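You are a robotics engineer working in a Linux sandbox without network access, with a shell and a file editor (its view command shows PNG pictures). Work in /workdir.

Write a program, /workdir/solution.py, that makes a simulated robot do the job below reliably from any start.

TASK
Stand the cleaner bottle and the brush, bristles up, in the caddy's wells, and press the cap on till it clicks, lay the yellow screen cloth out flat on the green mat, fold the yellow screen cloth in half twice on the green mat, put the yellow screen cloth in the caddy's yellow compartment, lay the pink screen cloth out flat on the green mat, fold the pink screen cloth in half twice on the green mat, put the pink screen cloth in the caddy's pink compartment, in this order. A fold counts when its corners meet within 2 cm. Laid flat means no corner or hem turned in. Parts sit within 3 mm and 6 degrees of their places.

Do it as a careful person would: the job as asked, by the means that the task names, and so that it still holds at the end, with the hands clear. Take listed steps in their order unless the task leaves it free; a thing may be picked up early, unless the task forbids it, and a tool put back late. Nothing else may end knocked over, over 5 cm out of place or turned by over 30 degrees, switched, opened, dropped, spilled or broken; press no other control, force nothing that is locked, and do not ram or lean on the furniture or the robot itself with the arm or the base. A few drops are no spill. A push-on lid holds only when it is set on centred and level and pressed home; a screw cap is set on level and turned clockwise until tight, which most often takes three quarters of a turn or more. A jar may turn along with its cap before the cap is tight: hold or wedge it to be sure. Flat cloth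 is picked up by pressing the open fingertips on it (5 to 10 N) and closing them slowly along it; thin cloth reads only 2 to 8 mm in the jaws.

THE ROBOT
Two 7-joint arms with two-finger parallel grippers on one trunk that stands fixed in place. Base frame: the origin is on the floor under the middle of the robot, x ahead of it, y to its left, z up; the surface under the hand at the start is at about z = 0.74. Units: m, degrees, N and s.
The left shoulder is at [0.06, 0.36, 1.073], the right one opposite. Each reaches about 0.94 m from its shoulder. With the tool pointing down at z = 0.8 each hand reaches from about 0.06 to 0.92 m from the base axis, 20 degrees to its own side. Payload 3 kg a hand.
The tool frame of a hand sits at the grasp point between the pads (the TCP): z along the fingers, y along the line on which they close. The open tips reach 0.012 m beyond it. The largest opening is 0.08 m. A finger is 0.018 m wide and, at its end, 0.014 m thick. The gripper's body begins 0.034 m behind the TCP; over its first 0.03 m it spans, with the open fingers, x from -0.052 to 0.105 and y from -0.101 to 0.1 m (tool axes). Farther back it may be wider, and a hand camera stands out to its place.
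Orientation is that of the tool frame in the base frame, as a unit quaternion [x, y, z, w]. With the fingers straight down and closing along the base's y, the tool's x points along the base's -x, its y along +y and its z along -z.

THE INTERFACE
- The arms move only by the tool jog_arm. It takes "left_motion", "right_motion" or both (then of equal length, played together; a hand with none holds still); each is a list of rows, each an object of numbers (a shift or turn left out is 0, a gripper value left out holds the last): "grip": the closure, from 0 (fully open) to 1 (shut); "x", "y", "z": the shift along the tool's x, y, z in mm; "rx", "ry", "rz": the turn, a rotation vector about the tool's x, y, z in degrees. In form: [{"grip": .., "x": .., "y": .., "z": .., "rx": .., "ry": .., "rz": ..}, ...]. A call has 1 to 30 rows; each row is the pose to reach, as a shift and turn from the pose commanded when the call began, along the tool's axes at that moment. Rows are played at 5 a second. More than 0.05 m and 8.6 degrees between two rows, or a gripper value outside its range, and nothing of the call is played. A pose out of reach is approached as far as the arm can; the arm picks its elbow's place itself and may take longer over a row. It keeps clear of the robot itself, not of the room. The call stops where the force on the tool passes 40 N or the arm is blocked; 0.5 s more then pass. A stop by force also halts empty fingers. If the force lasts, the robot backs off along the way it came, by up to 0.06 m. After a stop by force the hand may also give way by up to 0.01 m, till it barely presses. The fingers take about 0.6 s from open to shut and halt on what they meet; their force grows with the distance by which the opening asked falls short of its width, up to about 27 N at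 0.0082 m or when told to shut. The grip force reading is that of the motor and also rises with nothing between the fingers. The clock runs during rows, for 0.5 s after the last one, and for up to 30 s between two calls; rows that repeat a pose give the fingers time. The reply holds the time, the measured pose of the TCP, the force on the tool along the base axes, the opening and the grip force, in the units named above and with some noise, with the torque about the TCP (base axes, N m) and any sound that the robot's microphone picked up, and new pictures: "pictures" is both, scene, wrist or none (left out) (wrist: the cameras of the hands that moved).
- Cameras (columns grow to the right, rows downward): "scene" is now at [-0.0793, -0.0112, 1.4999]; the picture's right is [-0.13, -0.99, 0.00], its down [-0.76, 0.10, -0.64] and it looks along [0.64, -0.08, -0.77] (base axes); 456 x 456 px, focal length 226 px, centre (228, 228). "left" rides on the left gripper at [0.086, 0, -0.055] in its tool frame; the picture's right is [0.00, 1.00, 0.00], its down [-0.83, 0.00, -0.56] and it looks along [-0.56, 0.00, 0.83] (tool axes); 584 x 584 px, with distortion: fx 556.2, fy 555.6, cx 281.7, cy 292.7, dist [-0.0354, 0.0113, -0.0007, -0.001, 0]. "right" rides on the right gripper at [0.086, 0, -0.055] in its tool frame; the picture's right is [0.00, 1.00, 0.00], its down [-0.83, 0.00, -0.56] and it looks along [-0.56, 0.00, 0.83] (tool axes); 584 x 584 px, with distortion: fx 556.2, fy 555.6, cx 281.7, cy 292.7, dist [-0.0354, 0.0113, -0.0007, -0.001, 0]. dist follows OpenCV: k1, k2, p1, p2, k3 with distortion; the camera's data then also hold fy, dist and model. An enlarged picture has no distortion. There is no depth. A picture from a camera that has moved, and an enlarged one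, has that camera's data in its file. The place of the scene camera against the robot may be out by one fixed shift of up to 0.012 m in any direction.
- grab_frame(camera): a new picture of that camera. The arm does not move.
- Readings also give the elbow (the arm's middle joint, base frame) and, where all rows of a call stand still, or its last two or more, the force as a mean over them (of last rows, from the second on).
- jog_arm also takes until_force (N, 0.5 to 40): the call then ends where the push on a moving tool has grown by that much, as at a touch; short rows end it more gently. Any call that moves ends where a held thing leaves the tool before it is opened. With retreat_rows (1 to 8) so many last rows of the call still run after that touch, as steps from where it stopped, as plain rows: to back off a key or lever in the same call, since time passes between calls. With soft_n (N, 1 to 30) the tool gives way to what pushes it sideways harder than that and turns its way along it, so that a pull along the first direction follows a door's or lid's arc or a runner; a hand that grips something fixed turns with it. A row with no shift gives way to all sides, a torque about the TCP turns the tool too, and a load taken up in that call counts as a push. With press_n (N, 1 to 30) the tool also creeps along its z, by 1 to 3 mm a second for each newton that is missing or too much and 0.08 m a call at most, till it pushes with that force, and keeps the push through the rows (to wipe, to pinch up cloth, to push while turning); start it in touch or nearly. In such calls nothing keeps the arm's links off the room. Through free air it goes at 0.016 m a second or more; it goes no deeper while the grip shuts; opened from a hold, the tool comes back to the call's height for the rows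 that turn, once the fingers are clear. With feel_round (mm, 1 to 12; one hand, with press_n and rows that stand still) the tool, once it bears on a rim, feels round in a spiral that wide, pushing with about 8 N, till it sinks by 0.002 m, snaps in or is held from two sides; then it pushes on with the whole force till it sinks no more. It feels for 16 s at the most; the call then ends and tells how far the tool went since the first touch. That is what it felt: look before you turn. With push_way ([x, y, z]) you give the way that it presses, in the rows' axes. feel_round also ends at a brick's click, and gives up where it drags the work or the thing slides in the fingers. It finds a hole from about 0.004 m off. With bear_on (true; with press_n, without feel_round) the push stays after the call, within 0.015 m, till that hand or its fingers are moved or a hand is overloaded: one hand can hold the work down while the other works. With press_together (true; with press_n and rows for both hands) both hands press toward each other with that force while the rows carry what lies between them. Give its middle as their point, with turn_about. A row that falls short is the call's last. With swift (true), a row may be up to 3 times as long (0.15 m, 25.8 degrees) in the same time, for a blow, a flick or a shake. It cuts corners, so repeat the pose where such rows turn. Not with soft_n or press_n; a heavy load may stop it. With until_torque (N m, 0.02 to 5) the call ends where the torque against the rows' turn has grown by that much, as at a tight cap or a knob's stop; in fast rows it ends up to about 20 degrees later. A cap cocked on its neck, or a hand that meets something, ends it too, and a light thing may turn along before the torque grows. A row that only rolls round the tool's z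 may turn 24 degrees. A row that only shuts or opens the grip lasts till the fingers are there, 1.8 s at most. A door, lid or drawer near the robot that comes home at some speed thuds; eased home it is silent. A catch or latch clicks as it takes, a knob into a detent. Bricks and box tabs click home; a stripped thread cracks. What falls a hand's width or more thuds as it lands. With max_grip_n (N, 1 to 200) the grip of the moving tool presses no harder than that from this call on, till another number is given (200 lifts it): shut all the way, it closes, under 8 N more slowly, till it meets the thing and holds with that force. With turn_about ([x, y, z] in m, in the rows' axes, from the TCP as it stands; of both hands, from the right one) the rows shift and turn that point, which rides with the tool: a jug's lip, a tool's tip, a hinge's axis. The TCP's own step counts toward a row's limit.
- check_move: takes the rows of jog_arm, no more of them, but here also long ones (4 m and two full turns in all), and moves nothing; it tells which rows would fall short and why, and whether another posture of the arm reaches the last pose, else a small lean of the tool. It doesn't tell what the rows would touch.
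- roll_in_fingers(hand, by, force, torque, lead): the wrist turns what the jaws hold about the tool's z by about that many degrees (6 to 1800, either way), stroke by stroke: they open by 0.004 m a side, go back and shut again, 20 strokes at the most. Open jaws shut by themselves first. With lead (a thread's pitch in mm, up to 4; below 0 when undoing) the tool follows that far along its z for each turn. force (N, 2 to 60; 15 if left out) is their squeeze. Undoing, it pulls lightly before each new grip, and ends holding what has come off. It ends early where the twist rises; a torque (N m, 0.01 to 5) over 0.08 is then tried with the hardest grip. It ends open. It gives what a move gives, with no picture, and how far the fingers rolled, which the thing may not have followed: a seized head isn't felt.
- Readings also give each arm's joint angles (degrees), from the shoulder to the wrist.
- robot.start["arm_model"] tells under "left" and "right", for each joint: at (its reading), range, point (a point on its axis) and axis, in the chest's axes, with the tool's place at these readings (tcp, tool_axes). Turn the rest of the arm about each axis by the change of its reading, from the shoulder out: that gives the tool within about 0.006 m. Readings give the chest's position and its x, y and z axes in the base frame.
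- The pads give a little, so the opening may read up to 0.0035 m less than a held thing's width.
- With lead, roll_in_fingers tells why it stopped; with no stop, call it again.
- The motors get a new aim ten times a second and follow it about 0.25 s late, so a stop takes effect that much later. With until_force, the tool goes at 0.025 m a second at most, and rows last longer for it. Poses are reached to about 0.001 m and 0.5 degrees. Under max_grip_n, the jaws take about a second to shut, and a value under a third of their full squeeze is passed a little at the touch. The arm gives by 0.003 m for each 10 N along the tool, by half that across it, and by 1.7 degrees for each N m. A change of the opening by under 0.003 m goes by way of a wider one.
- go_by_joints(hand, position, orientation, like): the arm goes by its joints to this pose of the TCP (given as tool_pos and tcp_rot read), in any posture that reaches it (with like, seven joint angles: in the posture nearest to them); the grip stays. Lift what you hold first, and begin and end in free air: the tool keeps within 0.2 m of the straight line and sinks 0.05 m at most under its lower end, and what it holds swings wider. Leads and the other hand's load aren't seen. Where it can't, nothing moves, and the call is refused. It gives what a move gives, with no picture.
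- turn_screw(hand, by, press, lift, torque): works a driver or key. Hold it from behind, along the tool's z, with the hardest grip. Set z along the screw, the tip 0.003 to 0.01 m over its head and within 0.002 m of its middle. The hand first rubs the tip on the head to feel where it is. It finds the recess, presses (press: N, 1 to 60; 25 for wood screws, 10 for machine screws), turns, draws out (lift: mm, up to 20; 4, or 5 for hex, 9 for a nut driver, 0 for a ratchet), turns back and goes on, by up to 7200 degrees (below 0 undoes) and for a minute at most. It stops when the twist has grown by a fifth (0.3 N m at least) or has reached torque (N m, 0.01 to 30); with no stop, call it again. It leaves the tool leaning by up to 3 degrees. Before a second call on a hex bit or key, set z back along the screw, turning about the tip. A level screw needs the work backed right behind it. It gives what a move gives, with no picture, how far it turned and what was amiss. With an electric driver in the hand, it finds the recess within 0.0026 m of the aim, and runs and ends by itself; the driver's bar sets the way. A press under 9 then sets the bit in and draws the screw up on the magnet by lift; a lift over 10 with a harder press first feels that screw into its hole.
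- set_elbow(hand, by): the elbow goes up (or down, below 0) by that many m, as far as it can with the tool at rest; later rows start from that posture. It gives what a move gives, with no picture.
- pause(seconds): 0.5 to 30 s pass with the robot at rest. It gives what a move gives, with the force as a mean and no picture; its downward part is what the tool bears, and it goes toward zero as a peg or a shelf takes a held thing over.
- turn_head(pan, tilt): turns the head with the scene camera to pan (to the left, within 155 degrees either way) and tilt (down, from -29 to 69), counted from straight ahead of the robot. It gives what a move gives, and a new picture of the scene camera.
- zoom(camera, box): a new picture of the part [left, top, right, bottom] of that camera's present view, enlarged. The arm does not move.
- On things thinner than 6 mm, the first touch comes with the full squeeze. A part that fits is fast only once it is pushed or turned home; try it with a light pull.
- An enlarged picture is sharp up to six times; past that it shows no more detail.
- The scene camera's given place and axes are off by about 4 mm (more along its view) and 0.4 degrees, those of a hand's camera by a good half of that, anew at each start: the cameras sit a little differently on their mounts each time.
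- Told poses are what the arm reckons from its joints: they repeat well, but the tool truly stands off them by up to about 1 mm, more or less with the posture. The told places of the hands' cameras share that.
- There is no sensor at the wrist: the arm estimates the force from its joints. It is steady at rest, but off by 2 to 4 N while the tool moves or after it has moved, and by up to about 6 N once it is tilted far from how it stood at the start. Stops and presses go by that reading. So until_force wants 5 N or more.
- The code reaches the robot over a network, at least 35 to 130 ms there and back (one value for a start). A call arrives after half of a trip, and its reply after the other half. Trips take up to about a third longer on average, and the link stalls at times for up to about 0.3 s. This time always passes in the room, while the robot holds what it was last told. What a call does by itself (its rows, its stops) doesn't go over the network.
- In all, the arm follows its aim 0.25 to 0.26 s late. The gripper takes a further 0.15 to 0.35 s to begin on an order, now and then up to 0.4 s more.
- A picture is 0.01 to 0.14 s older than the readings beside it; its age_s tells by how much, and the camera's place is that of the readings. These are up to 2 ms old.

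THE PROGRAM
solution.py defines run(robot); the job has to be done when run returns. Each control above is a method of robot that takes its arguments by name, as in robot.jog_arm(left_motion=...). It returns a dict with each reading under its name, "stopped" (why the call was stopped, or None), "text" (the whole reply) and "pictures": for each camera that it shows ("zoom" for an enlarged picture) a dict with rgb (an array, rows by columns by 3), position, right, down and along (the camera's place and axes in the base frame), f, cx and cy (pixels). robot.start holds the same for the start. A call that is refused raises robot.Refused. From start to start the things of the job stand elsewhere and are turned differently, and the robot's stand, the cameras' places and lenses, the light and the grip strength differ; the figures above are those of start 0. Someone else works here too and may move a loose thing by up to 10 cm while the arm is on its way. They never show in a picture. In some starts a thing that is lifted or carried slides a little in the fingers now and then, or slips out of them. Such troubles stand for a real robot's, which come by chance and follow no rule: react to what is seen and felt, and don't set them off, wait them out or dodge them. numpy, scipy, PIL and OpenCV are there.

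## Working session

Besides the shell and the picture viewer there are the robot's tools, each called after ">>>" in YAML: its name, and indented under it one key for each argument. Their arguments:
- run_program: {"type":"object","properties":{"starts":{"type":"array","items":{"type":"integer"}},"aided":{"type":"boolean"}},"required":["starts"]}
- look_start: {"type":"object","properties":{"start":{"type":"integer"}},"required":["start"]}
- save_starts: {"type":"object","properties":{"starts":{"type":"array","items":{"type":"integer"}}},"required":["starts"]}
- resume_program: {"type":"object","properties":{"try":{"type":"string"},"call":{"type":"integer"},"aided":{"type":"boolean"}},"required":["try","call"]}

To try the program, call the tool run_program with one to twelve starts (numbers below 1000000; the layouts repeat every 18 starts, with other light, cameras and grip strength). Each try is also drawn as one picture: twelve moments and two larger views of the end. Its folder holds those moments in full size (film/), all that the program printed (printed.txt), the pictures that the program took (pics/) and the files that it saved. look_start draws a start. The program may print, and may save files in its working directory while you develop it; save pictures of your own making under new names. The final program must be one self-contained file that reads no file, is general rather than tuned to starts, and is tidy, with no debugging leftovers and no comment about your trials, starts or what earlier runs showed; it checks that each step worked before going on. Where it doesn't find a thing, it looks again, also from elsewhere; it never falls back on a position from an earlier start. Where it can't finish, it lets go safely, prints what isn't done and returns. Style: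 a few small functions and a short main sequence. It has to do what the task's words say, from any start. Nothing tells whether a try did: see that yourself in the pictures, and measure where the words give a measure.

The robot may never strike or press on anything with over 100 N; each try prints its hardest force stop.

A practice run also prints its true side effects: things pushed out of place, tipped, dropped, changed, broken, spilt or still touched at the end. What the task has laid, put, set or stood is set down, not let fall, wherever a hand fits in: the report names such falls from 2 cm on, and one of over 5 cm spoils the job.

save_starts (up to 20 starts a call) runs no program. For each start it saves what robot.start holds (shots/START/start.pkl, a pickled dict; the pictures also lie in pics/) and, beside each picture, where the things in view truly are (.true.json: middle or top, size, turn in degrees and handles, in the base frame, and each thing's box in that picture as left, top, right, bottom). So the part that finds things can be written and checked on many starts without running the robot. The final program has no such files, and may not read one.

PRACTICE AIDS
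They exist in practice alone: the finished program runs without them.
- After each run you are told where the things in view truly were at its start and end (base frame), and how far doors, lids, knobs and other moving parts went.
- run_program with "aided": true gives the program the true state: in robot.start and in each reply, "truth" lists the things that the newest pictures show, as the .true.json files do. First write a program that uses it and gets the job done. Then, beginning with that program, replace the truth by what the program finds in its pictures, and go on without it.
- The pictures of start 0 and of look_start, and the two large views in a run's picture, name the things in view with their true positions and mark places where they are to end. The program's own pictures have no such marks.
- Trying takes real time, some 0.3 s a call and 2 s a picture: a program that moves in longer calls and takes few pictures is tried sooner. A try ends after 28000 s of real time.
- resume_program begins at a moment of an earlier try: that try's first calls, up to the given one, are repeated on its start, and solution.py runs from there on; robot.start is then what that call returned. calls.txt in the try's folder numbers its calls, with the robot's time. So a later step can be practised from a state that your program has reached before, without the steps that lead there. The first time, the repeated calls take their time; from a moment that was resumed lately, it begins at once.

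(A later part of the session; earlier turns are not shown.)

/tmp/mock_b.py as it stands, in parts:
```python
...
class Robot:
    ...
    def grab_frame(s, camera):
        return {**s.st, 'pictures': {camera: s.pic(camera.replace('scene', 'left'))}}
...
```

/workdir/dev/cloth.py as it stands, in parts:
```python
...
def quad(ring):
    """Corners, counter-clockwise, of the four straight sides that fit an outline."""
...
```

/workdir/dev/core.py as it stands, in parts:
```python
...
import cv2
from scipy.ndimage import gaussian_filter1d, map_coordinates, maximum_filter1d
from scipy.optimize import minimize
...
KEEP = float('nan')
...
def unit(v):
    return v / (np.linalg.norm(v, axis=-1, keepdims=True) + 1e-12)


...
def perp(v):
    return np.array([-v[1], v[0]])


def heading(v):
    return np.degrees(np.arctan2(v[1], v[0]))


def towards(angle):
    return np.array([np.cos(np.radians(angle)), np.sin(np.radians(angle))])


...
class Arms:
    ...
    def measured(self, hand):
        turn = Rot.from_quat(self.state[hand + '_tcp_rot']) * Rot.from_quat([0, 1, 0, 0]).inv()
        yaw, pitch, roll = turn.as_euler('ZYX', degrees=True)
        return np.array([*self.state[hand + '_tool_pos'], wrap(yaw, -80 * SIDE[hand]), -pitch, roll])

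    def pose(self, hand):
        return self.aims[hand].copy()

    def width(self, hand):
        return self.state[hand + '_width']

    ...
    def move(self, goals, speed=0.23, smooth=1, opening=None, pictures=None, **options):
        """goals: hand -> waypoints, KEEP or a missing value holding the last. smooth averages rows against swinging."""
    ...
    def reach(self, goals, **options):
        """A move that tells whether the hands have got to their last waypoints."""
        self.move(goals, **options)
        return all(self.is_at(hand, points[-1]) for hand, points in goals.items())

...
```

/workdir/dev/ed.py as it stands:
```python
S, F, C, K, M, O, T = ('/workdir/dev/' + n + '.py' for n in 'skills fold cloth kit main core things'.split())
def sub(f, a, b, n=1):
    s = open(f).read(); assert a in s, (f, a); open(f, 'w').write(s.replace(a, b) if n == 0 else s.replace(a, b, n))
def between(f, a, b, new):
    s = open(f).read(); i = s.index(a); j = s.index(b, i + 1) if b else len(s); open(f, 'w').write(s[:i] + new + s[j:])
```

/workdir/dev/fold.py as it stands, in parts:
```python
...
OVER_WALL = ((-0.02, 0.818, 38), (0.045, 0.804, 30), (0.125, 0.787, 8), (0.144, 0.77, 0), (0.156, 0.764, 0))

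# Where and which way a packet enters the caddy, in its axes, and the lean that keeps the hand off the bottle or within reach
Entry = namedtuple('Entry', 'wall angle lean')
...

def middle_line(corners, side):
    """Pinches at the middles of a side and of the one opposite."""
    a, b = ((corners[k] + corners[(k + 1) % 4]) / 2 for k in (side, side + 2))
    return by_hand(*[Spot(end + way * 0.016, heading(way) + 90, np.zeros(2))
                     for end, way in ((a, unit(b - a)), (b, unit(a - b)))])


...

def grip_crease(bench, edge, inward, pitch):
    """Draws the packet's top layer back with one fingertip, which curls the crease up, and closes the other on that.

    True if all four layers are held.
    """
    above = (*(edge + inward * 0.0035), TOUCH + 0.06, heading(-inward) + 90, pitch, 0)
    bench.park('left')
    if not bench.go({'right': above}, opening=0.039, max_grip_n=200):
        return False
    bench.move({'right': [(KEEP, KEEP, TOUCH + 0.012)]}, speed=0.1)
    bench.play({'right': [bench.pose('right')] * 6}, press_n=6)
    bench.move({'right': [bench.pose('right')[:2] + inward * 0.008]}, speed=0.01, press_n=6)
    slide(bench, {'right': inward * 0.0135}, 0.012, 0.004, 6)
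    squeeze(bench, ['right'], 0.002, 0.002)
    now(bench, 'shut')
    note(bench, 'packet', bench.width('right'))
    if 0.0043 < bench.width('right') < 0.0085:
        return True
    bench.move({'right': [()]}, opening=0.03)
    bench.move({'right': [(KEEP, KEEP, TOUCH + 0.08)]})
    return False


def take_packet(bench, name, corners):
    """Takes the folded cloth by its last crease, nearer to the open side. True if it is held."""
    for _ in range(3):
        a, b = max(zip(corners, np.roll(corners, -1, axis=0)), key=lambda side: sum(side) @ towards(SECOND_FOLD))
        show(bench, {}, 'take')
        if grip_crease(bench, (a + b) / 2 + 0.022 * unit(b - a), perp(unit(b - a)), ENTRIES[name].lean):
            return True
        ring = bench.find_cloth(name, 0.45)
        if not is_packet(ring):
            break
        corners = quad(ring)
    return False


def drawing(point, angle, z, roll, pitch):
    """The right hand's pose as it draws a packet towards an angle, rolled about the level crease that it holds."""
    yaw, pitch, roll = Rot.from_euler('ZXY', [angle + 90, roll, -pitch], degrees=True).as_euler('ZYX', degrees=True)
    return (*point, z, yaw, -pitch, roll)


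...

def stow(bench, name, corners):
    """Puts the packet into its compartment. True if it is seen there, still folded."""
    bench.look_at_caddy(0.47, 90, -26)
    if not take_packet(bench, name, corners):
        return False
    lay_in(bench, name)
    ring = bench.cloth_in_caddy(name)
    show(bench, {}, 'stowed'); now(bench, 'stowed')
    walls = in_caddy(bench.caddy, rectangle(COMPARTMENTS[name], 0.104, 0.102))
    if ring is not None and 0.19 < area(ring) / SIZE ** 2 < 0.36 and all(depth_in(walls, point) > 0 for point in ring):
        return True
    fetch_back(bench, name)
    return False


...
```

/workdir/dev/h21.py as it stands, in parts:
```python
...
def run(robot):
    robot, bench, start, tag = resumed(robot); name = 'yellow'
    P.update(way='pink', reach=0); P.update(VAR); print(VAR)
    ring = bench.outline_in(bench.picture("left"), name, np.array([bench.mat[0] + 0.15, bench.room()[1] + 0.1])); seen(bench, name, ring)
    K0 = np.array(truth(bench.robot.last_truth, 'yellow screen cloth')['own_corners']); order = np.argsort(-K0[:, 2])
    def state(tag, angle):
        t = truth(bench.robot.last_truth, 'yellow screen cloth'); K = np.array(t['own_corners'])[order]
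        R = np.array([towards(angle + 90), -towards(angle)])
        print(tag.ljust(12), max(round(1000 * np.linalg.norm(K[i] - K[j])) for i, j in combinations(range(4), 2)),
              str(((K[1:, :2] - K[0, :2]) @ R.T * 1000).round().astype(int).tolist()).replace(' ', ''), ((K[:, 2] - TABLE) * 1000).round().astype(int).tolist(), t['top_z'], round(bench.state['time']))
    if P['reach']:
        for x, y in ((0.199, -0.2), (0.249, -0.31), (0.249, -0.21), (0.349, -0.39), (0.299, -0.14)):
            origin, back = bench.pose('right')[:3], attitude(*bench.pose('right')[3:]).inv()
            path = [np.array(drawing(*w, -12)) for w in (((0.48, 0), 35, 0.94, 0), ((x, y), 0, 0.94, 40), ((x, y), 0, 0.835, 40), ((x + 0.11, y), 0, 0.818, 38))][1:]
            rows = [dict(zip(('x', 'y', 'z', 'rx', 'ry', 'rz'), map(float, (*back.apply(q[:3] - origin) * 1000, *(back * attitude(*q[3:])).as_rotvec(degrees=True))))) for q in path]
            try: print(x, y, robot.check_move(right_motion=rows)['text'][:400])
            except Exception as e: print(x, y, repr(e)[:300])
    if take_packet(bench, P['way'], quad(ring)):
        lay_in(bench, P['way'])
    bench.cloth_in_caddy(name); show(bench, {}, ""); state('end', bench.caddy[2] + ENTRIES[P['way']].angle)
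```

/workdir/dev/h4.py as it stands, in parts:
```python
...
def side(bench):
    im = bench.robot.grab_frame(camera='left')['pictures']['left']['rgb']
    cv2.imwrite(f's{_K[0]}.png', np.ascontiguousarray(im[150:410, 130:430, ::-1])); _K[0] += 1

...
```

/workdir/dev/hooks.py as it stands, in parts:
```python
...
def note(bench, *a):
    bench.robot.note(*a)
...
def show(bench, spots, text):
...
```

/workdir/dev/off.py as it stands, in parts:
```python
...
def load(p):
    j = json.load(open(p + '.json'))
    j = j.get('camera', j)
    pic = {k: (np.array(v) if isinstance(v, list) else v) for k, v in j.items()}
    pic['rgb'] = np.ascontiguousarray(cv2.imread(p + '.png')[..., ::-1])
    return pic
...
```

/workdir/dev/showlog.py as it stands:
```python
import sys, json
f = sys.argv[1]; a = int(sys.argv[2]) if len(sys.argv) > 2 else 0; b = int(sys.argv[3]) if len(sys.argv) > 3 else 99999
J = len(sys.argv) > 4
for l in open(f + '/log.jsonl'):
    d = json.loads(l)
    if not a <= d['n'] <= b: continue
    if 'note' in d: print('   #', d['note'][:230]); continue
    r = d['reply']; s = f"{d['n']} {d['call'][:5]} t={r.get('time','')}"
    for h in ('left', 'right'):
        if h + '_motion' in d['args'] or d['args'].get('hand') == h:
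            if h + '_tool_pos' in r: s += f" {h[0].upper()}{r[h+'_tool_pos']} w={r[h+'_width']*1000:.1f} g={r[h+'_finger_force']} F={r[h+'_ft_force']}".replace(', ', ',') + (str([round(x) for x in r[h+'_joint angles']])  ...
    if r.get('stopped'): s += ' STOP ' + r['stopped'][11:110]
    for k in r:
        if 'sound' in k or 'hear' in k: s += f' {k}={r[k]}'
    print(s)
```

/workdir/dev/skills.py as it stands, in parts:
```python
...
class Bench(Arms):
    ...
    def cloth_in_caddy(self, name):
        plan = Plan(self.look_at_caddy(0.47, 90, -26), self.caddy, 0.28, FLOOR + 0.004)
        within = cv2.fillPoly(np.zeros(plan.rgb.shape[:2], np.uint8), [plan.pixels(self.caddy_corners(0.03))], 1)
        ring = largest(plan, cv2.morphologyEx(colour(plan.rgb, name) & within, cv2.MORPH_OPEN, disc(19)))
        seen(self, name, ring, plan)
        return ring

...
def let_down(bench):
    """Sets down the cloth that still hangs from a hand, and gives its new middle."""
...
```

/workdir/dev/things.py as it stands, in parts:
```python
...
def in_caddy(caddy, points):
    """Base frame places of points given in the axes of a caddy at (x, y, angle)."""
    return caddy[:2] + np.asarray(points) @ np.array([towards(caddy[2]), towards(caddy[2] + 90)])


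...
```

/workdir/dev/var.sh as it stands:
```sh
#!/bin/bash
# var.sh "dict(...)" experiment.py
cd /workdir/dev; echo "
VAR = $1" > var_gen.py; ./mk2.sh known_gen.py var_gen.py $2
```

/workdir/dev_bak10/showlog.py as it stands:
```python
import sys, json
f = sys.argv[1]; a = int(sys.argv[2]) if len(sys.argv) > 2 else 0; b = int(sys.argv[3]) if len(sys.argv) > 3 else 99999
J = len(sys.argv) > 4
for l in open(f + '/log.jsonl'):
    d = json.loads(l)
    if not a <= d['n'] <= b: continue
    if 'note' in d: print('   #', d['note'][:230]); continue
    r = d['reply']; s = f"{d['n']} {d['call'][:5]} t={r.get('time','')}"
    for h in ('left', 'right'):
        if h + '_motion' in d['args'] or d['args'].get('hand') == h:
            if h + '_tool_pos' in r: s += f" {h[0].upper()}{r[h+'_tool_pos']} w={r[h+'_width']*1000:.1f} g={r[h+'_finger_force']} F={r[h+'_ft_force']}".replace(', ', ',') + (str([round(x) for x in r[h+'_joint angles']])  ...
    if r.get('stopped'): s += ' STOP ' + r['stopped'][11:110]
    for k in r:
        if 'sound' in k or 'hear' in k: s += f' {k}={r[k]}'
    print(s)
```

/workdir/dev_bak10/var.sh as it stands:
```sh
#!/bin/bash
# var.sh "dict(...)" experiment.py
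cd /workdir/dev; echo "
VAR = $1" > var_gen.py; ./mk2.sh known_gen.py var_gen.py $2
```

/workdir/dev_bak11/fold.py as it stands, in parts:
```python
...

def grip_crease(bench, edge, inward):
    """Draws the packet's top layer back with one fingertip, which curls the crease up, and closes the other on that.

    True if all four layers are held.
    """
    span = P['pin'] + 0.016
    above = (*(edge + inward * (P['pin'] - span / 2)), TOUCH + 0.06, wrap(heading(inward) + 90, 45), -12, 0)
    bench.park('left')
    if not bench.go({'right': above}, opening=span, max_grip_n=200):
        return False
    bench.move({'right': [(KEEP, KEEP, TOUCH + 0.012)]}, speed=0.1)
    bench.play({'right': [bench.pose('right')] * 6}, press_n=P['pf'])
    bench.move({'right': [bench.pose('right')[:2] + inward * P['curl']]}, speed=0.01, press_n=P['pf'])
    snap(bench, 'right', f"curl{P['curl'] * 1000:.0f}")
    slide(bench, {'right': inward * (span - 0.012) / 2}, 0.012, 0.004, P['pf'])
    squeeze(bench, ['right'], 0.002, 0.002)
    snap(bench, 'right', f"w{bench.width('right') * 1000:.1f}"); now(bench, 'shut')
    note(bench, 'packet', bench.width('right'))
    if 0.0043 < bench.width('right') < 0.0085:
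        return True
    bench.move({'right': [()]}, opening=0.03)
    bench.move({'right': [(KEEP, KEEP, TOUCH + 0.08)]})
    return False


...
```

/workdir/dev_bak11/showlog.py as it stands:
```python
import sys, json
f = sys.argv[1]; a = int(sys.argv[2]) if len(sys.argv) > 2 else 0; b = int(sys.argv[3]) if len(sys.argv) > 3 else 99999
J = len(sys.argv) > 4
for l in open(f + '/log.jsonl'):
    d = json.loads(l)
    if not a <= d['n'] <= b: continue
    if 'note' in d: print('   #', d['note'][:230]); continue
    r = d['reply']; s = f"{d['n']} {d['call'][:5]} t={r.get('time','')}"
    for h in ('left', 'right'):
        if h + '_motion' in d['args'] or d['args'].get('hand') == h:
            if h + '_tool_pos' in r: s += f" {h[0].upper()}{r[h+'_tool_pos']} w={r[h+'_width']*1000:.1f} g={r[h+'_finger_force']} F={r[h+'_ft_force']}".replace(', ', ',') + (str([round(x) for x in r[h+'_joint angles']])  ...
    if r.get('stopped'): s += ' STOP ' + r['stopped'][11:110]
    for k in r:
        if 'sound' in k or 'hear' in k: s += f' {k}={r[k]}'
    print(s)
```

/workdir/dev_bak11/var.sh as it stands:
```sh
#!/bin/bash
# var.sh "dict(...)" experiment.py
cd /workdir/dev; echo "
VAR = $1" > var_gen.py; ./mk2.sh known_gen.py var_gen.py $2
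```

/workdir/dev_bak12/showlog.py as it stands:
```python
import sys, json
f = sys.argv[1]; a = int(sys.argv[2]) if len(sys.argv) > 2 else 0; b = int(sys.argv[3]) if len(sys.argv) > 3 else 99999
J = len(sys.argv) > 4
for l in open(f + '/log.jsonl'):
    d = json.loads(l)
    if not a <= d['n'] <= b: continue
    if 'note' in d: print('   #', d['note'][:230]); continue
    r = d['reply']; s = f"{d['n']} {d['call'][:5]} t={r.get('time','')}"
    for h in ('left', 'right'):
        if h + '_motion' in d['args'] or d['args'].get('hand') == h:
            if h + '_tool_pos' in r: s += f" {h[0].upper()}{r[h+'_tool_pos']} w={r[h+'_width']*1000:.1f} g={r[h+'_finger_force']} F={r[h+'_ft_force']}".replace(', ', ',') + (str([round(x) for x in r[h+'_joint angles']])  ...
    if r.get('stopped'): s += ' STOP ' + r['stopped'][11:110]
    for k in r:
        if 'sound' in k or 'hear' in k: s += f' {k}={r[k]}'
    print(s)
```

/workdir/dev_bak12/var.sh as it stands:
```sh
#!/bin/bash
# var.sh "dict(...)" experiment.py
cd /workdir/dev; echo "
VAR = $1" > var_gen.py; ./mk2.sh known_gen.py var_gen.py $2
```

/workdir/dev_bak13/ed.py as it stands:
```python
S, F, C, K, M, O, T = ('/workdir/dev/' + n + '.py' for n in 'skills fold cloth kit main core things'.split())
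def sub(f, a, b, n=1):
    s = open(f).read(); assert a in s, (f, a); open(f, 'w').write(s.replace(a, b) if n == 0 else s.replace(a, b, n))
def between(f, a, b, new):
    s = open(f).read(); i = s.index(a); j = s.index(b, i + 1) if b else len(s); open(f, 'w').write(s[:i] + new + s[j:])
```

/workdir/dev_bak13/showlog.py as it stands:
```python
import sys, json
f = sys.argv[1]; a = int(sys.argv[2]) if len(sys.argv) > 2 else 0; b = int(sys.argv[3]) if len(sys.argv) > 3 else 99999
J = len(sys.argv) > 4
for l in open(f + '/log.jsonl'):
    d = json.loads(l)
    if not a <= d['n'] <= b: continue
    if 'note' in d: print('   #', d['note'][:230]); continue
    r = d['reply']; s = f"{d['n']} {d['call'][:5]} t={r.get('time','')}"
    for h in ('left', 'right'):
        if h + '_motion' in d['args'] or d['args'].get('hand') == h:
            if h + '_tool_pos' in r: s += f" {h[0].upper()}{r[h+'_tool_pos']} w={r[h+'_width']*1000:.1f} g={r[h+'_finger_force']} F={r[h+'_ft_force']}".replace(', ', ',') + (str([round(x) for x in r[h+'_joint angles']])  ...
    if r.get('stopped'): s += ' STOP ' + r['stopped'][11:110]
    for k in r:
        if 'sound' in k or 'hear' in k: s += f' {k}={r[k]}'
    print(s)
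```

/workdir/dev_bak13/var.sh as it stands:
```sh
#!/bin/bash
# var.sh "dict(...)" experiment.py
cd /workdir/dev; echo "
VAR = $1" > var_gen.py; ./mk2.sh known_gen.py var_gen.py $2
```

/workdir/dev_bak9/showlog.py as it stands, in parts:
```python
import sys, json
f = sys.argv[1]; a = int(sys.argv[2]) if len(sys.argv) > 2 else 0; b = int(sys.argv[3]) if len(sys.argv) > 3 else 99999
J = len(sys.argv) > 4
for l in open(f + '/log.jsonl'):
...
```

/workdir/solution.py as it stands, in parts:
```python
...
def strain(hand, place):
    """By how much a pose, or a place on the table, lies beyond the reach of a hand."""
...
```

```bash
cd /workdir; cp $(ls runs/090_start135/pics/*right.png | tail -1) view/b.png; grep -o '"note": "now[^"]*' runs/090_start135/log.jsonl; bash dev/var.sh "dict(way='yellow')" h21.py
```

```text
"note": "now wall 11 [[-3,-4,0],[1,-3,3],[3,6,-1],[-2,1,-1]] top 0.798 [(0, 278, 79.7), (-2, 41, 4.6)]
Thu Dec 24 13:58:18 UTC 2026
```

>>> resume_program:
  try: "runs/087_start135"
  call: 126
  aided: true

```text
start 135: the program ran to its end; ended at 363 s after 13 calls; force stops 0; side effects: none; picture: runs/091_start135/film.png
truly, at the start (base frame, m): cleaning caddy middle [0.605, -0.295, 0.758], turned -93.0 degrees; screen cleaner bottle middle [0.555, -0.293, 0.803], turned -93.0 degrees; dusting brush middle [0.658, -0.238, 0.791], turned -93.0 degrees; bottle cap middle [0.464, -0.224, 0.76], turned 87.0 degrees; yellow screen cloth middle [0.488, 0.308, 0.758], its own corners [[0.428, 0.239, 0.741], [0.477, 0.314, 0.741], [0.534, 0.408, 0.741], [0.571, 0.335, 0.753]], 21% lying open; green mat top [0.607, -0.125, 0.74], turned -90.0 degrees; caddy's yellow compartment top [0.51, -0.264, 0.744], turned -93.0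 degrees; pink screen cloth middle [0.725, 0.304, 0.761], its own corners [[0.634, 0.255, 0.741], [0.67, 0.363, 0.742], [0.682, 0.404, 0.769], [0.798, 0.228, 0.767]], 27% lying open; caddy's pink compartment top [0.704, -0.273, 0.744], turned -93.0 degrees; orange t-shirt middle [0.571, -0.596, 0.793], its own corners (two of the hem, then the upper outer ends) [[0.691, -0.576, 0.795], [0.687, -0.641, 0.79], [0.6, -0.667, 0.791], [0.605, -0.525, 0.793]], the middle of its top edge [0.696, -0.597, 0.789], 28% lying open
truly, at the end (base frame, m): cleaning caddy middle [0.601, -0.305, 0.758], turned -90.0 degrees; screen cleaner bottle middle [0.521, -0.402, 0.803], turned -90.0 degrees; dusting brush middle [0.631, -0.402, 0.791], turned -40.0 degrees; bottle cap middle [0.521, -0.402, 0.853], turned 149.0 degrees; yellow screen cloth middle [0.504, -0.264, 0.748], its own corners [[0.436, -0.193, 0.747], [0.441, -0.196, 0.749], [0.449, -0.184, 0.745], [0.444, -0.184, 0.747]], 27% lying open; green mat top [0.607, -0.125, 0.74], turned -90.0 degrees; caddy's yellow compartment top [0.504, -0.278, 0.744], turned -90.0 degrees; pink screen cloth middle [0.745, 0.411, 0.759], its own corners [[0.74, 0.362, 0.741], [0.662, 0.44, 0.741], [0.786, 0.323, 0.741], [0.831, 0.36, 0.746]], 23% lying open; caddy's pink compartment top [0.698, -0.278, 0.744], turned -90.0 degrees; orange t-shirt middle [0.571, -0.596, 0.793], its own corners (two of the hem, then the upper outer ends) [[0.691, -0.576, 0.795], [0.687, -0.641, 0.79], [0.6, -0.667, 0.791], [0.605, -0.525, 0.793]], the middle of its top edge [0.696, -0.597, 0.789], 28% lying open
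{'way': 'yellow'}
end          16 [[3,5],[12,-8],[12,-3]] [9, 7, 5, 7] 0.764 363
```

```bash
cd /workdir; grep -o '"note": "now[^"]*' runs/091_start135/log.jsonl; python3 dev/showlog.py runs/091_start135 0 30 j | cut -c1-230; python3 - <<'EOF'
import cv2, glob, numpy as np
ims=[cv2.imread(sorted(glob.glob(f'runs/{r}_start135/pics/*right.png'))[-1])[100:460] for r in ('090','091')]
cv2.imwrite('view/b.png',np.hstack(ims))
EOF
```

```text
"note": "now wall 37 [[-13,6,-3],[-13,-14,9],[17,4,-2],[9,5,-4]] top 0.835 [(1, 278, 79.7), (0, 81, 4.4)]
   # errors {'left': [-0.00103, -0.00156, -0.00246, -0.00213, 5e-05, -0.00169], 'right': [0.00191, -0.00071, 0.00055, 0.00134, 0.00148, 0.00046]}
   # caddy [0.605, -0.295, -93.0]
   # shape 0 yellow 0.28 [4, 4, 6, 7, 10, 11] [154, 152, 149, 154] 5
   # seen 0 yellow 0.28 a0.27 m5 [[0.432, 0.041, 0.742], [0.435, 0.042, 0.745], [0.436, 0.051, 0.741], [0.432, 0.045, 0.741]] [0.15399999916553497, 0.15199999511241913, 0.14900000393390656, 0.15399999916553497] 328
   # act 0 take
1 jog_a t=331.2 L[0.5319,0.2992,1.0308] w=79.7 g=0.1 F=[2.4,1.1,-1.3][-4, -10, 11, 136, 2, 53, -84]
2 jog_a t=334.6 R[0.5884,0.07,0.814] w=38.8 g=0.0 F=[0.1,0.4,-0.1][27, 46, 17, 91, -31, 52, -56]
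3 jog_a t=336.6 R[0.5871,0.0707,0.7654] w=38.8 g=0.0 F=[0.6,-0.3,-0.4][28, 51, 16, 89, -32, 48, -54]
4 jog_a t=338.5 R[0.5884,0.0696,0.7579] w=38.8 g=0.3 F=[-1.5,0.2,5.3][28, 52, 16, 89, -33, 48, -54]
5 jog_a t=340.1 R[0.583,0.0663,0.7571] w=38.3 g=0.0 F=[2.0,0.2,6.1][28, 51, 16, 90, -33, 47, -54]
6 jog_a t=344.1 R[0.5701,0.0595,0.7571] w=10.8 g=1.4 F=[-0.4,-0.7,8.0][28, 49, 15, 94, -33, 45, -53]
7 jog_a t=346.9 R[0.5686,0.0589,0.7595] w=4.9 g=15.6 F=[-0.3,0.7,-0.6][28, 48, 15, 95, -34, 45, -52]
   # packet 0.0049
8 jog_a t=353.6 R[0.297,-0.2375,0.833] w=4.4 g=15.4 F=[0.4,-2.2,-0.3][9, 8, 15, 152, 3, 62, -72]
9 grab_ t=
   # now wall 37 [[-13,6,-3],[-13,-14,9],[17,4,-2],[9,5,-4]] top 0.835 [(1, 278, 79.7), (0, 81, 4.4)]
10 jog_a t=358.4 R[0.5684,-0.25,0.763] w=4.6 g=16.7 F=[0.0,-0.4,0.9][14, 31, -1, 128, -24, 27, -51]
11 jog_a t=359.6 R[0.5685,-0.2504,0.7619] w=20.4 g=0.1 F=[-0.2,-0.5,0.5][14, 31, -1, 128, -24, 27, -51]
12 jog_a t=360.8 R[0.5676,-0.2509,0.8976] w=20.5 g=0.0 F=[0.9,0.3,-0.5][11, 12, 3, 130, -18, 42, -58]
13 jog_a t=363.1 R[0.6023,-0.3095,1.1202] w=80.0 g=0.0 F=[1.0,-0.8,0.1][11, 1, 3, 111, -26, 77, -68]
   # shape 1 yellow 0.27 [5, 6, 12, 13, 15, 16] [167, 152, 169, 158] 12
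   # seen 1 yellow 0.27 a0.30 m12 [[0.436, -0.193, 0.747], [0.441, -0.196, 0.749], [0.449, -0.184, 0.745], [0.444, -0.184, 0.747]] [0.16699999570846558, 0.15199999511241913, 0.16899999976158142, 0.15800000727176666] 363
   # act 1 
```

View /workdir/view/b.png

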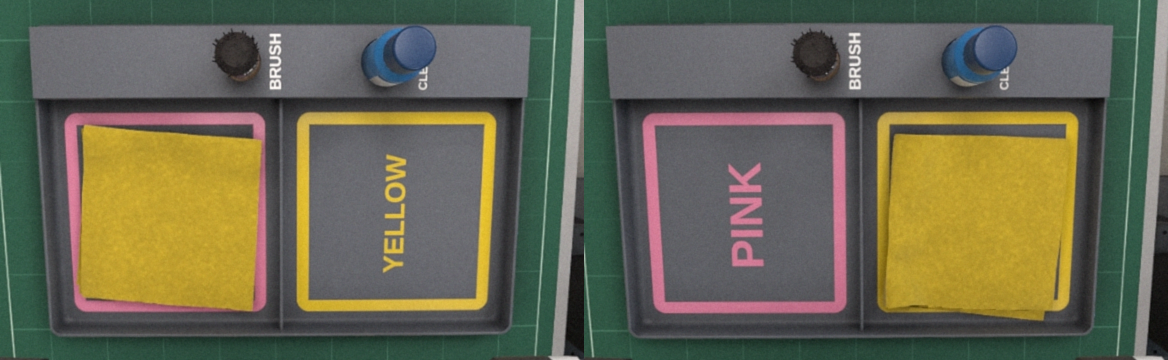

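```bash
cd /workdir; cat > /tmp/t.py <<'EOF'
import numpy as np, pickle
from scipy.interpolate import CubicHermiteSpline as H
tw=lambda a:np.array([np.cos(np.radians(a)),np.sin(np.radians(a))])
hd=lambda v:np.degrees(np.arctan2(v[1],v[0]))
def sim(dx,dy,f,k0,k1,L=0.1):
    S=np.array([-dx,dy]); A=np.array([0,0.05])
    P=np.vstack([H([0,1],[S,A],[k0*tw(f),k1*tw(-90)])(np.linspace(0,1,200)),np.c_[np.zeros(200),np.linspace(0.049,-0.156,200)]])
    T=S-L*tw(f); mis=0; hs=[]
    for p,q in zip(P[:-1],P[1:]):
        h=hd(p-T); mis=max(mis,abs((hd(q-p)-h+180)%360-180)); T=q-L*(q-T)/np.linalg.norm(q-T); hs.append(h)
    return f"mis {mis:.0f} A {hs[199]:.0f} wall {hs[250]:.0f} end {hs[-1]:.0f}"
print('pink test', sim(0.14,0.24,35,0.1,0.3))
for dx,dy,f in ((-0.11,0.21,35),(-0.11,0.23,-35),(-0.05,0.23,-35),(-0.07,0.33,-35),(0.12,0.23,-35),(0.2,0.23,-35)):
    print(dx,dy,f,[sim(dx,dy,f,k0,k1) for k0,k1 in ((0.1,0.1),(0.2,0.1),(0.1,0.25))])
import glob
s=pickle.load(open(glob.glob('shots/*/start.pkl')[0],'rb'))
print([j['range'] for j in s['arm_model']['right']['joints']] if 'joints' in s['arm_model']['right'] else s['arm_model']['right'])
EOF
python3 /tmp/t.py
```

```text
pink test mis 54 A -56 wall -70 end -85
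-0.11 0.21 35 ['mis 159 A -45 wall -62 end -84', 'mis 157 A -51 wall -66 end -85', 'mis 176 A -29 wall -51 end -81']
-0.11 0.23 -35 ['mis 71 A -109 wall -102 end -93', 'mis 66 A -113 wall -104 end -93', 'mis 81 A -105 wall -99 end -92']
-0.05 0.23 -35 ['mis 55 A -95 wall -93 end -91', 'mis 53 A -99 wall -95 end -91', 'mis 63 A -92 wall -91 end -90']
-0.07 0.33 -35 ['mis 52 A -101 wall -97 end -91', 'mis 46 A -105 wall -99 end -92', 'mis 55 A -99 wall -95 end -91']
0.12 0.23 -35 ['mis 32 A -58 wall -71 end -86', 'mis 31 A -59 wall -72 end -86', 'mis 28 A -62 wall -73 end -86']
0.2 0.23 -35 ['mis 44 A -46 wall -63 end -84', 'mis 43 A -47 wall -64 end -84', 'mis 38 A -52 wall -67 end -85']
{'at': [6.59, -8.54, 5.81, 128.31, 1.0, 60.15, 11.86], 'range': [[-164.0, 164.0], [-99.0, 99.0], [-164.0, 164.0], [6.0, 174.0], [-164.0, 164.0], [-33.0, 179.0], [-209.0, 119.0]], 'point': [[0.06, -0.36, 0.0], [0.06, -0.36, 0.0], [0.0134, -0.3654, 0.3125], [0.093, -0.3478, 0.3247], [0.459, -0.2696, 0.2054], [0.459, -0.2696, 0.2054], [0.5452, -0.2515, 0.0984]], 'axis': [[0.0, 0.0, 1.0], [-0.1148, 0.9934, 0.0], [-0.1476, -0.0171, 0.9889], [-0.2136, 0.9768, -0.015], [0.8492, 0.1781, -0.4971], [-0.2052, 0.9787, 0.0001], [0.0006, 0.0003, -1.0]], 'slides': [False, False, False, False, False, False, False], 'tcp': [0.5452, -0.2515, -0.0016], 'tool_axes': [[-1.0, 0.0004, -0.0006], [0.0004, 1.0, 0.0003], [0.0006, 0.0003, -1.0]]}
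```

```bash
cd /workdir; python3 - <<'EOF'
exec(open('/workdir/dev/ed.py').read())
s=open(F).read()
a=s.index("# Where and which way a packet enters"); b=s.index("def middle_line")
s=s[:a]+'''# A packet enters the caddy over the long wall: where along it, how far towards the open side its crease is held,
# and the turn of the hand that keeps it off the bottle
Entry = namedtuple('Entry', 'x offset skew')
ENTRIES = {'yellow': Entry(-0.117, -0.012, -18), 'pink': Entry(0.111, 0.022, 0)}
LEAN = 8        # of the hand that holds a packet, for its reach


'''+s[b:]
s=s.replace("def grip_crease(bench, edge, inward, pitch):","def grip_crease(bench, edge, inward):").replace("heading(-inward) + 90, pitch, 0)","heading(-inward) + 90, LEAN, 0)")
s=s.replace("(a + b) / 2 + 0.022 * unit(b - a), perp(unit(b - a)), ENTRIES[name].lean)","(a + b) / 2 + ENTRIES[name].offset * unit(b - a), perp(unit(b - a)))")
s=s.replace("by its last crease, nearer to the open side. True","by its last crease. True")
a=s.index("def drawing("); b=s.index("def stow(")
s=s[:a]+'''def drawing(point, angle, z, roll):
    """The right hand's pose as it draws a packet towards an angle, rolled about the level crease that it holds."""
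    yaw, pitch, roll = Rot.from_euler('ZXY', [angle + 90, roll, -LEAN], degrees=True).as_euler('ZYX', degrees=True)
    return (*point, z, yaw, -pitch, roll)


def lay_in(bench, name):
    """Draws the packet along the mat and over the caddy's wall. It never hangs free, so its layers stay as they lie."""
    entry, grip, facing, angle = ENTRIES[name], bench.pose('right')[:2], bench.pose('right')[3] - 90, bench.caddy[2] - 90
    wall, ahead, turned = in_caddy(bench.caddy, (entry.x, 0.126)), towards(angle), angle + entry.skew
    bend = CubicHermiteSpline([0, 1], [grip, wall - 0.05 * ahead], [0.18 * towards(facing), 0.12 * ahead])
    way = [drawing(bend(part), facing + part * (turned - facing), 0.792 + 0.023 * part, 35) for part in np.linspace(0.15, 1, 7)]
    way += [drawing(wall + past * ahead, turned, z, roll) for past, z, roll in OVER_WALL]
    if not bench.reach({'right': way}, speed=0.09, smooth=3):
        note(bench, 'LOST over the caddy', bench.width('right'))
        bench.places[name] = let_down(bench)
        return
    bench.move({'right': [()]}, opening=0.02)
    bench.move({'right': [(KEEP, KEEP, 0.9)]})


'''+s[b:]
open(F,'w').write(s)
sub(O,"from scipy.ndimage","from scipy.interpolate import CubicHermiteSpline\nfrom scipy.ndimage")
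EOF
sed -i 's/caddy.: \[0.605, -0.295, -93.0\]/caddy'"'"': [0.601, -0.305, -90.0]/' dev/known_gen.py; cat dev/known_gen.py
python3 - <<'EOF'
s=open('/workdir/dev/h21.py').read()
a=s.index("    if P['reach']:")
s=s[:a]+'''    def things(tag):
        bench.robot.grab_frame(camera='scene')
        print(tag, bench.state['stopped'], bench.state['right_ft_force'], [(t['centre'], t.get('yaw'), t.get('tilt')) for t in bench.robot.last_truth if t['name'] in ('cleaning caddy', 'screen cleaner bottle')])
    bench.mat = bench.mat; bench.rest_pose = lambda hand, f=bench.rest_pose: f(hand) if hand == 'right' else (0.5, 0.5, 1.03, -90, 0, 0)
    if take_packet(bench, 'yellow', quad(ring)):
        W = [(0.60, 0.06, 40), (0.63, 0.13, 50), (0.665, 0.185, 35), (0.705, 0.185, -5), (0.72, 0.14, -45), (0.69, 0.08, -85), (0.62, 0.01, -115), (0.54, -0.06, -120), (0.49, -0.125, -112)]
        entry = ENTRIES['yellow']; angle = bench.caddy[2] - 90
        wall, ahead, turned = in_caddy(bench.caddy, (entry.x, 0.126)), towards(angle), angle + entry.skew
        way = [drawing(w[:2], w[2], z, 35) for w, z in zip(W, np.linspace(0.795, 0.815, len(W)))]
        way += [drawing(wall + past * ahead, turned, z, roll) for past, z, roll in OVER_WALL]
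        print(bench.reach({'right': way}, speed=0.09, smooth=3), bench.measured('right').round(3), bench.state['right_joint angles'])
        bench.move({'right': [()]}, opening=0.02)
        things('laid'); state('laid', angle)
        bench.move({'right': [(KEEP, KEEP, 0.772)]})
        x = bench.pose('right')[0]
        bench.move({'right': [(x + 0.03,)]}, speed=0.03); things('+30')
        bench.move({'right': [(x,), (x, KEEP, 0.9)]})
    bench.cloth_in_caddy(name); show(bench, {}, ""); state('end', bench.caddy[2] - 90)
'''
open('/workdir/dev/h22.py','w').write(s)
EOF
bash dev/var.sh "dict()" h22.py
```

```text
KNOWN = [{'start': 135, 'tag': 0, 'key': [0.5362, -0.0581, 1.0981, 0.5297, -0.3165, 1.03, 3.281], 'errors': {'left': [-0.00103, -0.00156, -0.00246, -0.00213, 5e-05, -0.00169], 'right': [0.00191, -0.00071, 0.00055, 0.00134, 0.00148, 0.00046]}, 'caddy': [0.601, -0.305, -90.0]}]
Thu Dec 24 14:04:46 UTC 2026
```

>>> resume_program:
  try: "runs/087_start135"
  call: 126
  aided: true

```text
start 135: the program ran to its end; ended at 356 s after 15 calls; force stops 0; side effects: none; picture: runs/092_start135/film.png
truly, at the start (base frame, m): cleaning caddy middle [0.605, -0.295, 0.758], turned -93.0 degrees; screen cleaner bottle middle [0.555, -0.293, 0.803], turned -93.0 degrees; dusting brush middle [0.658, -0.238, 0.791], turned -93.0 degrees; bottle cap middle [0.464, -0.224, 0.76], turned 87.0 degrees; yellow screen cloth middle [0.488, 0.308, 0.758], its own corners [[0.428, 0.239, 0.741], [0.477, 0.314, 0.741], [0.534, 0.408, 0.741], [0.571, 0.335, 0.753]], 21% lying open; green mat top [0.607, -0.125, 0.74], turned -90.0 degrees; caddy's yellow compartment top [0.51, -0.264, 0.744], turned -93.0 degrees; pink screen cloth middle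 [0.725, 0.304, 0.761], its own corners [[0.634, 0.255, 0.741], [0.67, 0.363, 0.742], [0.682, 0.404, 0.769], [0.798, 0.228, 0.767]], 27% lying open; caddy's pink compartment top [0.704, -0.273, 0.744], turned -93.0 degrees; orange t-shirt middle [0.571, -0.596, 0.793], its own corners (two of the hem, then the upper outer ends) [[0.691, -0.576, 0.795], [0.687, -0.641, 0.79], [0.6, -0.667, 0.791], [0.605, -0.525, 0.793]], the middle of its top edge [0.696, -0.597, 0.789], 28% lying open
truly, at the end (base frame, m): cleaning caddy middle [0.601, -0.305, 0.758], turned -90.0 degrees; screen cleaner bottle middle [0.521, -0.402, 0.803], turned -90.0 degrees; dusting brush middle [0.631, -0.402, 0.791], turned -40.0 degrees; bottle cap middle [0.521, -0.402, 0.853], turned 149.0 degrees; yellow screen cloth middle [0.549, 0.033, 0.744], its own corners [[0.451, 0.037, 0.742], [0.455, 0.04, 0.745], [0.453, 0.048, 0.741], [0.451, 0.041, 0.741]], 28% lying open; green mat top [0.607, -0.125, 0.74], turned -90.0 degrees; caddy's yellow compartment top [0.504, -0.278, 0.744], turned -90.0 degrees; pink screen cloth middle [0.745, 0.411, 0.759], its own corners [[0.74, 0.362, 0.741], [0.662, 0.44, 0.741], [0.786, 0.323, 0.741], [0.831, 0.36, 0.746]], 23% lying open; caddy's pink compartment top [0.698, -0.278, 0.744], turned -90.0 degrees; orange t-shirt middle [0.571, -0.596, 0.793], its own corners (two of the hem, then the upper outer ends) [[0.691, -0.576, 0.795], [0.687, -0.641, 0.79], [0.6, -0.667, 0.791], [0.605, -0.525, 0.793]], the middle of its top edge [0.696, -0.597, 0.789], 28% lying open
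{}
False [5.98000e-01 6.10000e-02 7.90000e-01 1.25156e+02 6.55400e+00 3.18830e+01] [31.4, 80.9, 16.7, 26.9, -9.1, 104.9, -87.9]
laid None [0.5, -0.7, -0.7] [([0.601, -0.305, 0.758], -90.0, 0)]
laid         11 [[-3,-2],[-1,9],[-3,2]] [5, 2, 1, 1] 0.777 350
+30 None [-0.2, -1.0, -1.0] [([0.601, -0.305, 0.758], -90.0, 0)]
end          11 [[-4,-3],[-2,8],[-4,1]] [5, 2, 1, 1] 0.757 356
```

```bash
cd /workdir; python3 - <<'EOF'
import cv2, glob, numpy as np
a=cv2.imread(sorted(glob.glob('runs/092_start135/pics/*right.png'))[-1])[100:460]
fs=sorted(glob.glob('runs/092_start135/pics/*scene.png'))[-2:]
ims=[cv2.resize(cv2.imread(f)[180:300,210:370],None,fx=3,fy=3,interpolation=cv2.INTER_CUBIC) for f in fs]
cv2.imwrite('view/b.png',np.hstack([a]+ims))
EOF
```

```text
(no output)
```

View /workdir/view/b.png

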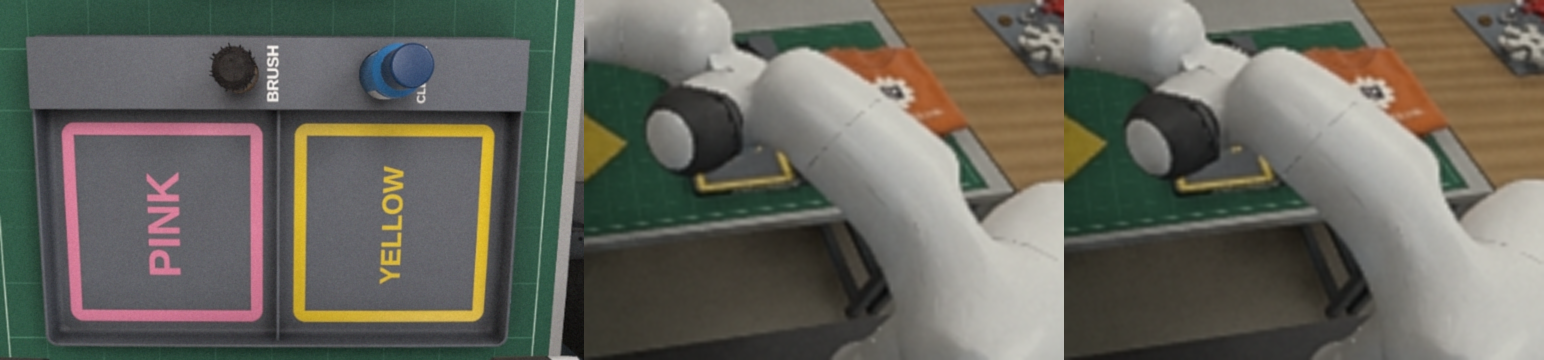

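```bash
cd /workdir; python3 - <<'EOF'
s=open('/workdir/dev/h22.py').read()
a=s.index("        W = ["); b=s.index("\n",a)
s=s[:a]+"        W = [(0.60, 0.06, 40, 5), (0.625, 0.115, 45, 0), (0.655, 0.145, 20, 0), (0.685, 0.135, -15, 5), (0.695, 0.095, -50, 15), (0.67, 0.045, -85, 25), (0.61, -0.01, -112, 35), (0.54, -0.065, -120, 35), (0.49, -0.125, -112, 35)]"+s[b:]
s=s.replace("drawing(w[:2], w[2], z, 35)","drawing(w[:2], w[2], z, w[3])")
s=s.replace("        print(bench.reach(","        print([round(1000 * strain('right', w)) for w in way])\n        print(bench.reach(")
open('/workdir/dev/h22.py','w').write(s)
EOF
bash dev/var.sh "dict()" h22.py; python3 - <<'EOF'
import sys; sys.path.insert(0,'/workdir')
from solution import *
W = [(0.60, 0.06, 40, 35),(0.60, 0.06, 40, 5), (0.625, 0.115, 45, 0), (0.655, 0.145, 20, 0), (0.685, 0.135, -15, 5), (0.695, 0.095, -50, 15), (0.67, 0.045, -85, 25), (0.61, -0.01, -112, 35)]
print([round(1000*strain('right',drawing(w[:2],w[2],0.8,w[3]))) for w in W])
EOF
```

```text
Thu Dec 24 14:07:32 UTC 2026
[22, -92, -54, -24, -10, -35, -116, -221]
```

>>> resume_program:
  try: "runs/087_start135"
  call: 126
  aided: true

```text
start 135: the program ran to its end; ended at 370 s after 18 calls; force stops 0; side effects: none; picture: runs/093_start135/film.png
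truly, at the start (base frame, m): cleaning caddy middle [0.605, -0.295, 0.758], turned -93.0 degrees; screen cleaner bottle middle [0.555, -0.293, 0.803], turned -93.0 degrees; dusting brush middle [0.658, -0.238, 0.791], turned -93.0 degrees; bottle cap middle [0.464, -0.224, 0.76], turned 87.0 degrees; yellow screen cloth middle [0.488, 0.308, 0.758], its own corners [[0.428, 0.239, 0.741], [0.477, 0.314, 0.741], [0.534, 0.408, 0.741], [0.571, 0.335, 0.753]], 21% lying open; green mat top [0.607, -0.125, 0.74], turned -90.0 degrees; caddy's yellow compartment top [0.51, -0.264, 0.744], turned -93.0 degrees; pink screen cloth middle [0.725, 0.304, 0.761], its own corners [[0.634, 0.255, 0.741], [0.67, 0.363, 0.742], [0.682, 0.404, 0.769], [0.798, 0.228, 0.767]], 27% lying open; caddy's pink compartment top [0.704, -0.273, 0.744], turned -93.0 degrees; orange t-shirt middle [0.571, -0.596, 0.793], its own corners (two of the hem, then the upper outer ends) [[0.691, -0.576, 0.795], [0.687, -0.641, 0.79], [0.6, -0.667, 0.791], [0.605, -0.525, 0.793]], the middle of its top edge [0.696, -0.597, 0.789], 28% lying open
truly, at the end (base frame, m): cleaning caddy middle [0.601, -0.305, 0.758], turned -90.0 degrees; screen cleaner bottle middle [0.521, -0.402, 0.803], turned -90.0 degrees; dusting brush middle [0.631, -0.402, 0.791], turned -40.0 degrees; bottle cap middle [0.521, -0.402, 0.853], turned 149.0 degrees; yellow screen cloth middle [0.505, -0.279, 0.748], its own corners [[0.578, -0.213, 0.747], [0.577, -0.217, 0.749], [0.582, -0.221, 0.745], [0.581, -0.215, 0.745]], 26% lying open; green mat top [0.607, -0.125, 0.74], turned -90.0 degrees; caddy's yellow compartment top [0.504, -0.278, 0.744], turned -90.0 degrees; pink screen cloth middle [0.745, 0.411,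 0.759], its own corners [[0.74, 0.362, 0.741], [0.662, 0.44, 0.741], [0.786, 0.323, 0.741], [0.831, 0.36, 0.746]], 23% lying open; caddy's pink compartment top [0.698, -0.278, 0.744], turned -90.0 degrees; orange t-shirt middle [0.571, -0.596, 0.793], its own corners (two of the hem, then the upper outer ends) [[0.691, -0.576, 0.795], [0.687, -0.641, 0.79], [0.6, -0.667, 0.791], [0.605, -0.525, 0.793]], the middle of its top edge [0.696, -0.597, 0.789], 28% lying open
{}
[-92, -54, -24, -10, -36, -118, -224, -270, -220, -214, -205, -188, -186, -185]
True [  0.482  -0.336   0.763 -18.469   7.861   0.233] [17.8, 23.4, -6.7, 151.6, 29.7, -2.1, 0.6]
laid None [-0.5, -0.6, 0.2] [([0.601, -0.305, 0.758], -90.0, 0)]
laid         9 [[1,2],[4,-6],[3,0]] [8, 6, 5, 5] 0.767 358
+30 None [-0.6, 0.9, -0.2] [([0.601, -0.305, 0.758], -90.0, 0)]
end          9 [[1,4],[5,-4],[4,2]] [9, 7, 5, 5] 0.762 370
```

```bash
cd /workdir; python3 - <<'EOF'
import cv2, glob, numpy as np
a=cv2.imread(sorted(glob.glob('runs/093_start135/pics/*right.png'))[-1])[100:460]
fs=sorted(glob.glob('runs/093_start135/pics/*scene.png'))[-2:]
ims=[cv2.resize(cv2.imread(f)[180:300,210:370],None,fx=3,fy=3,interpolation=cv2.INTER_CUBIC) for f in fs]
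cv2.imwrite('view/b.png',np.hstack([a]+ims))
EOF
```

```text
(no output)
```

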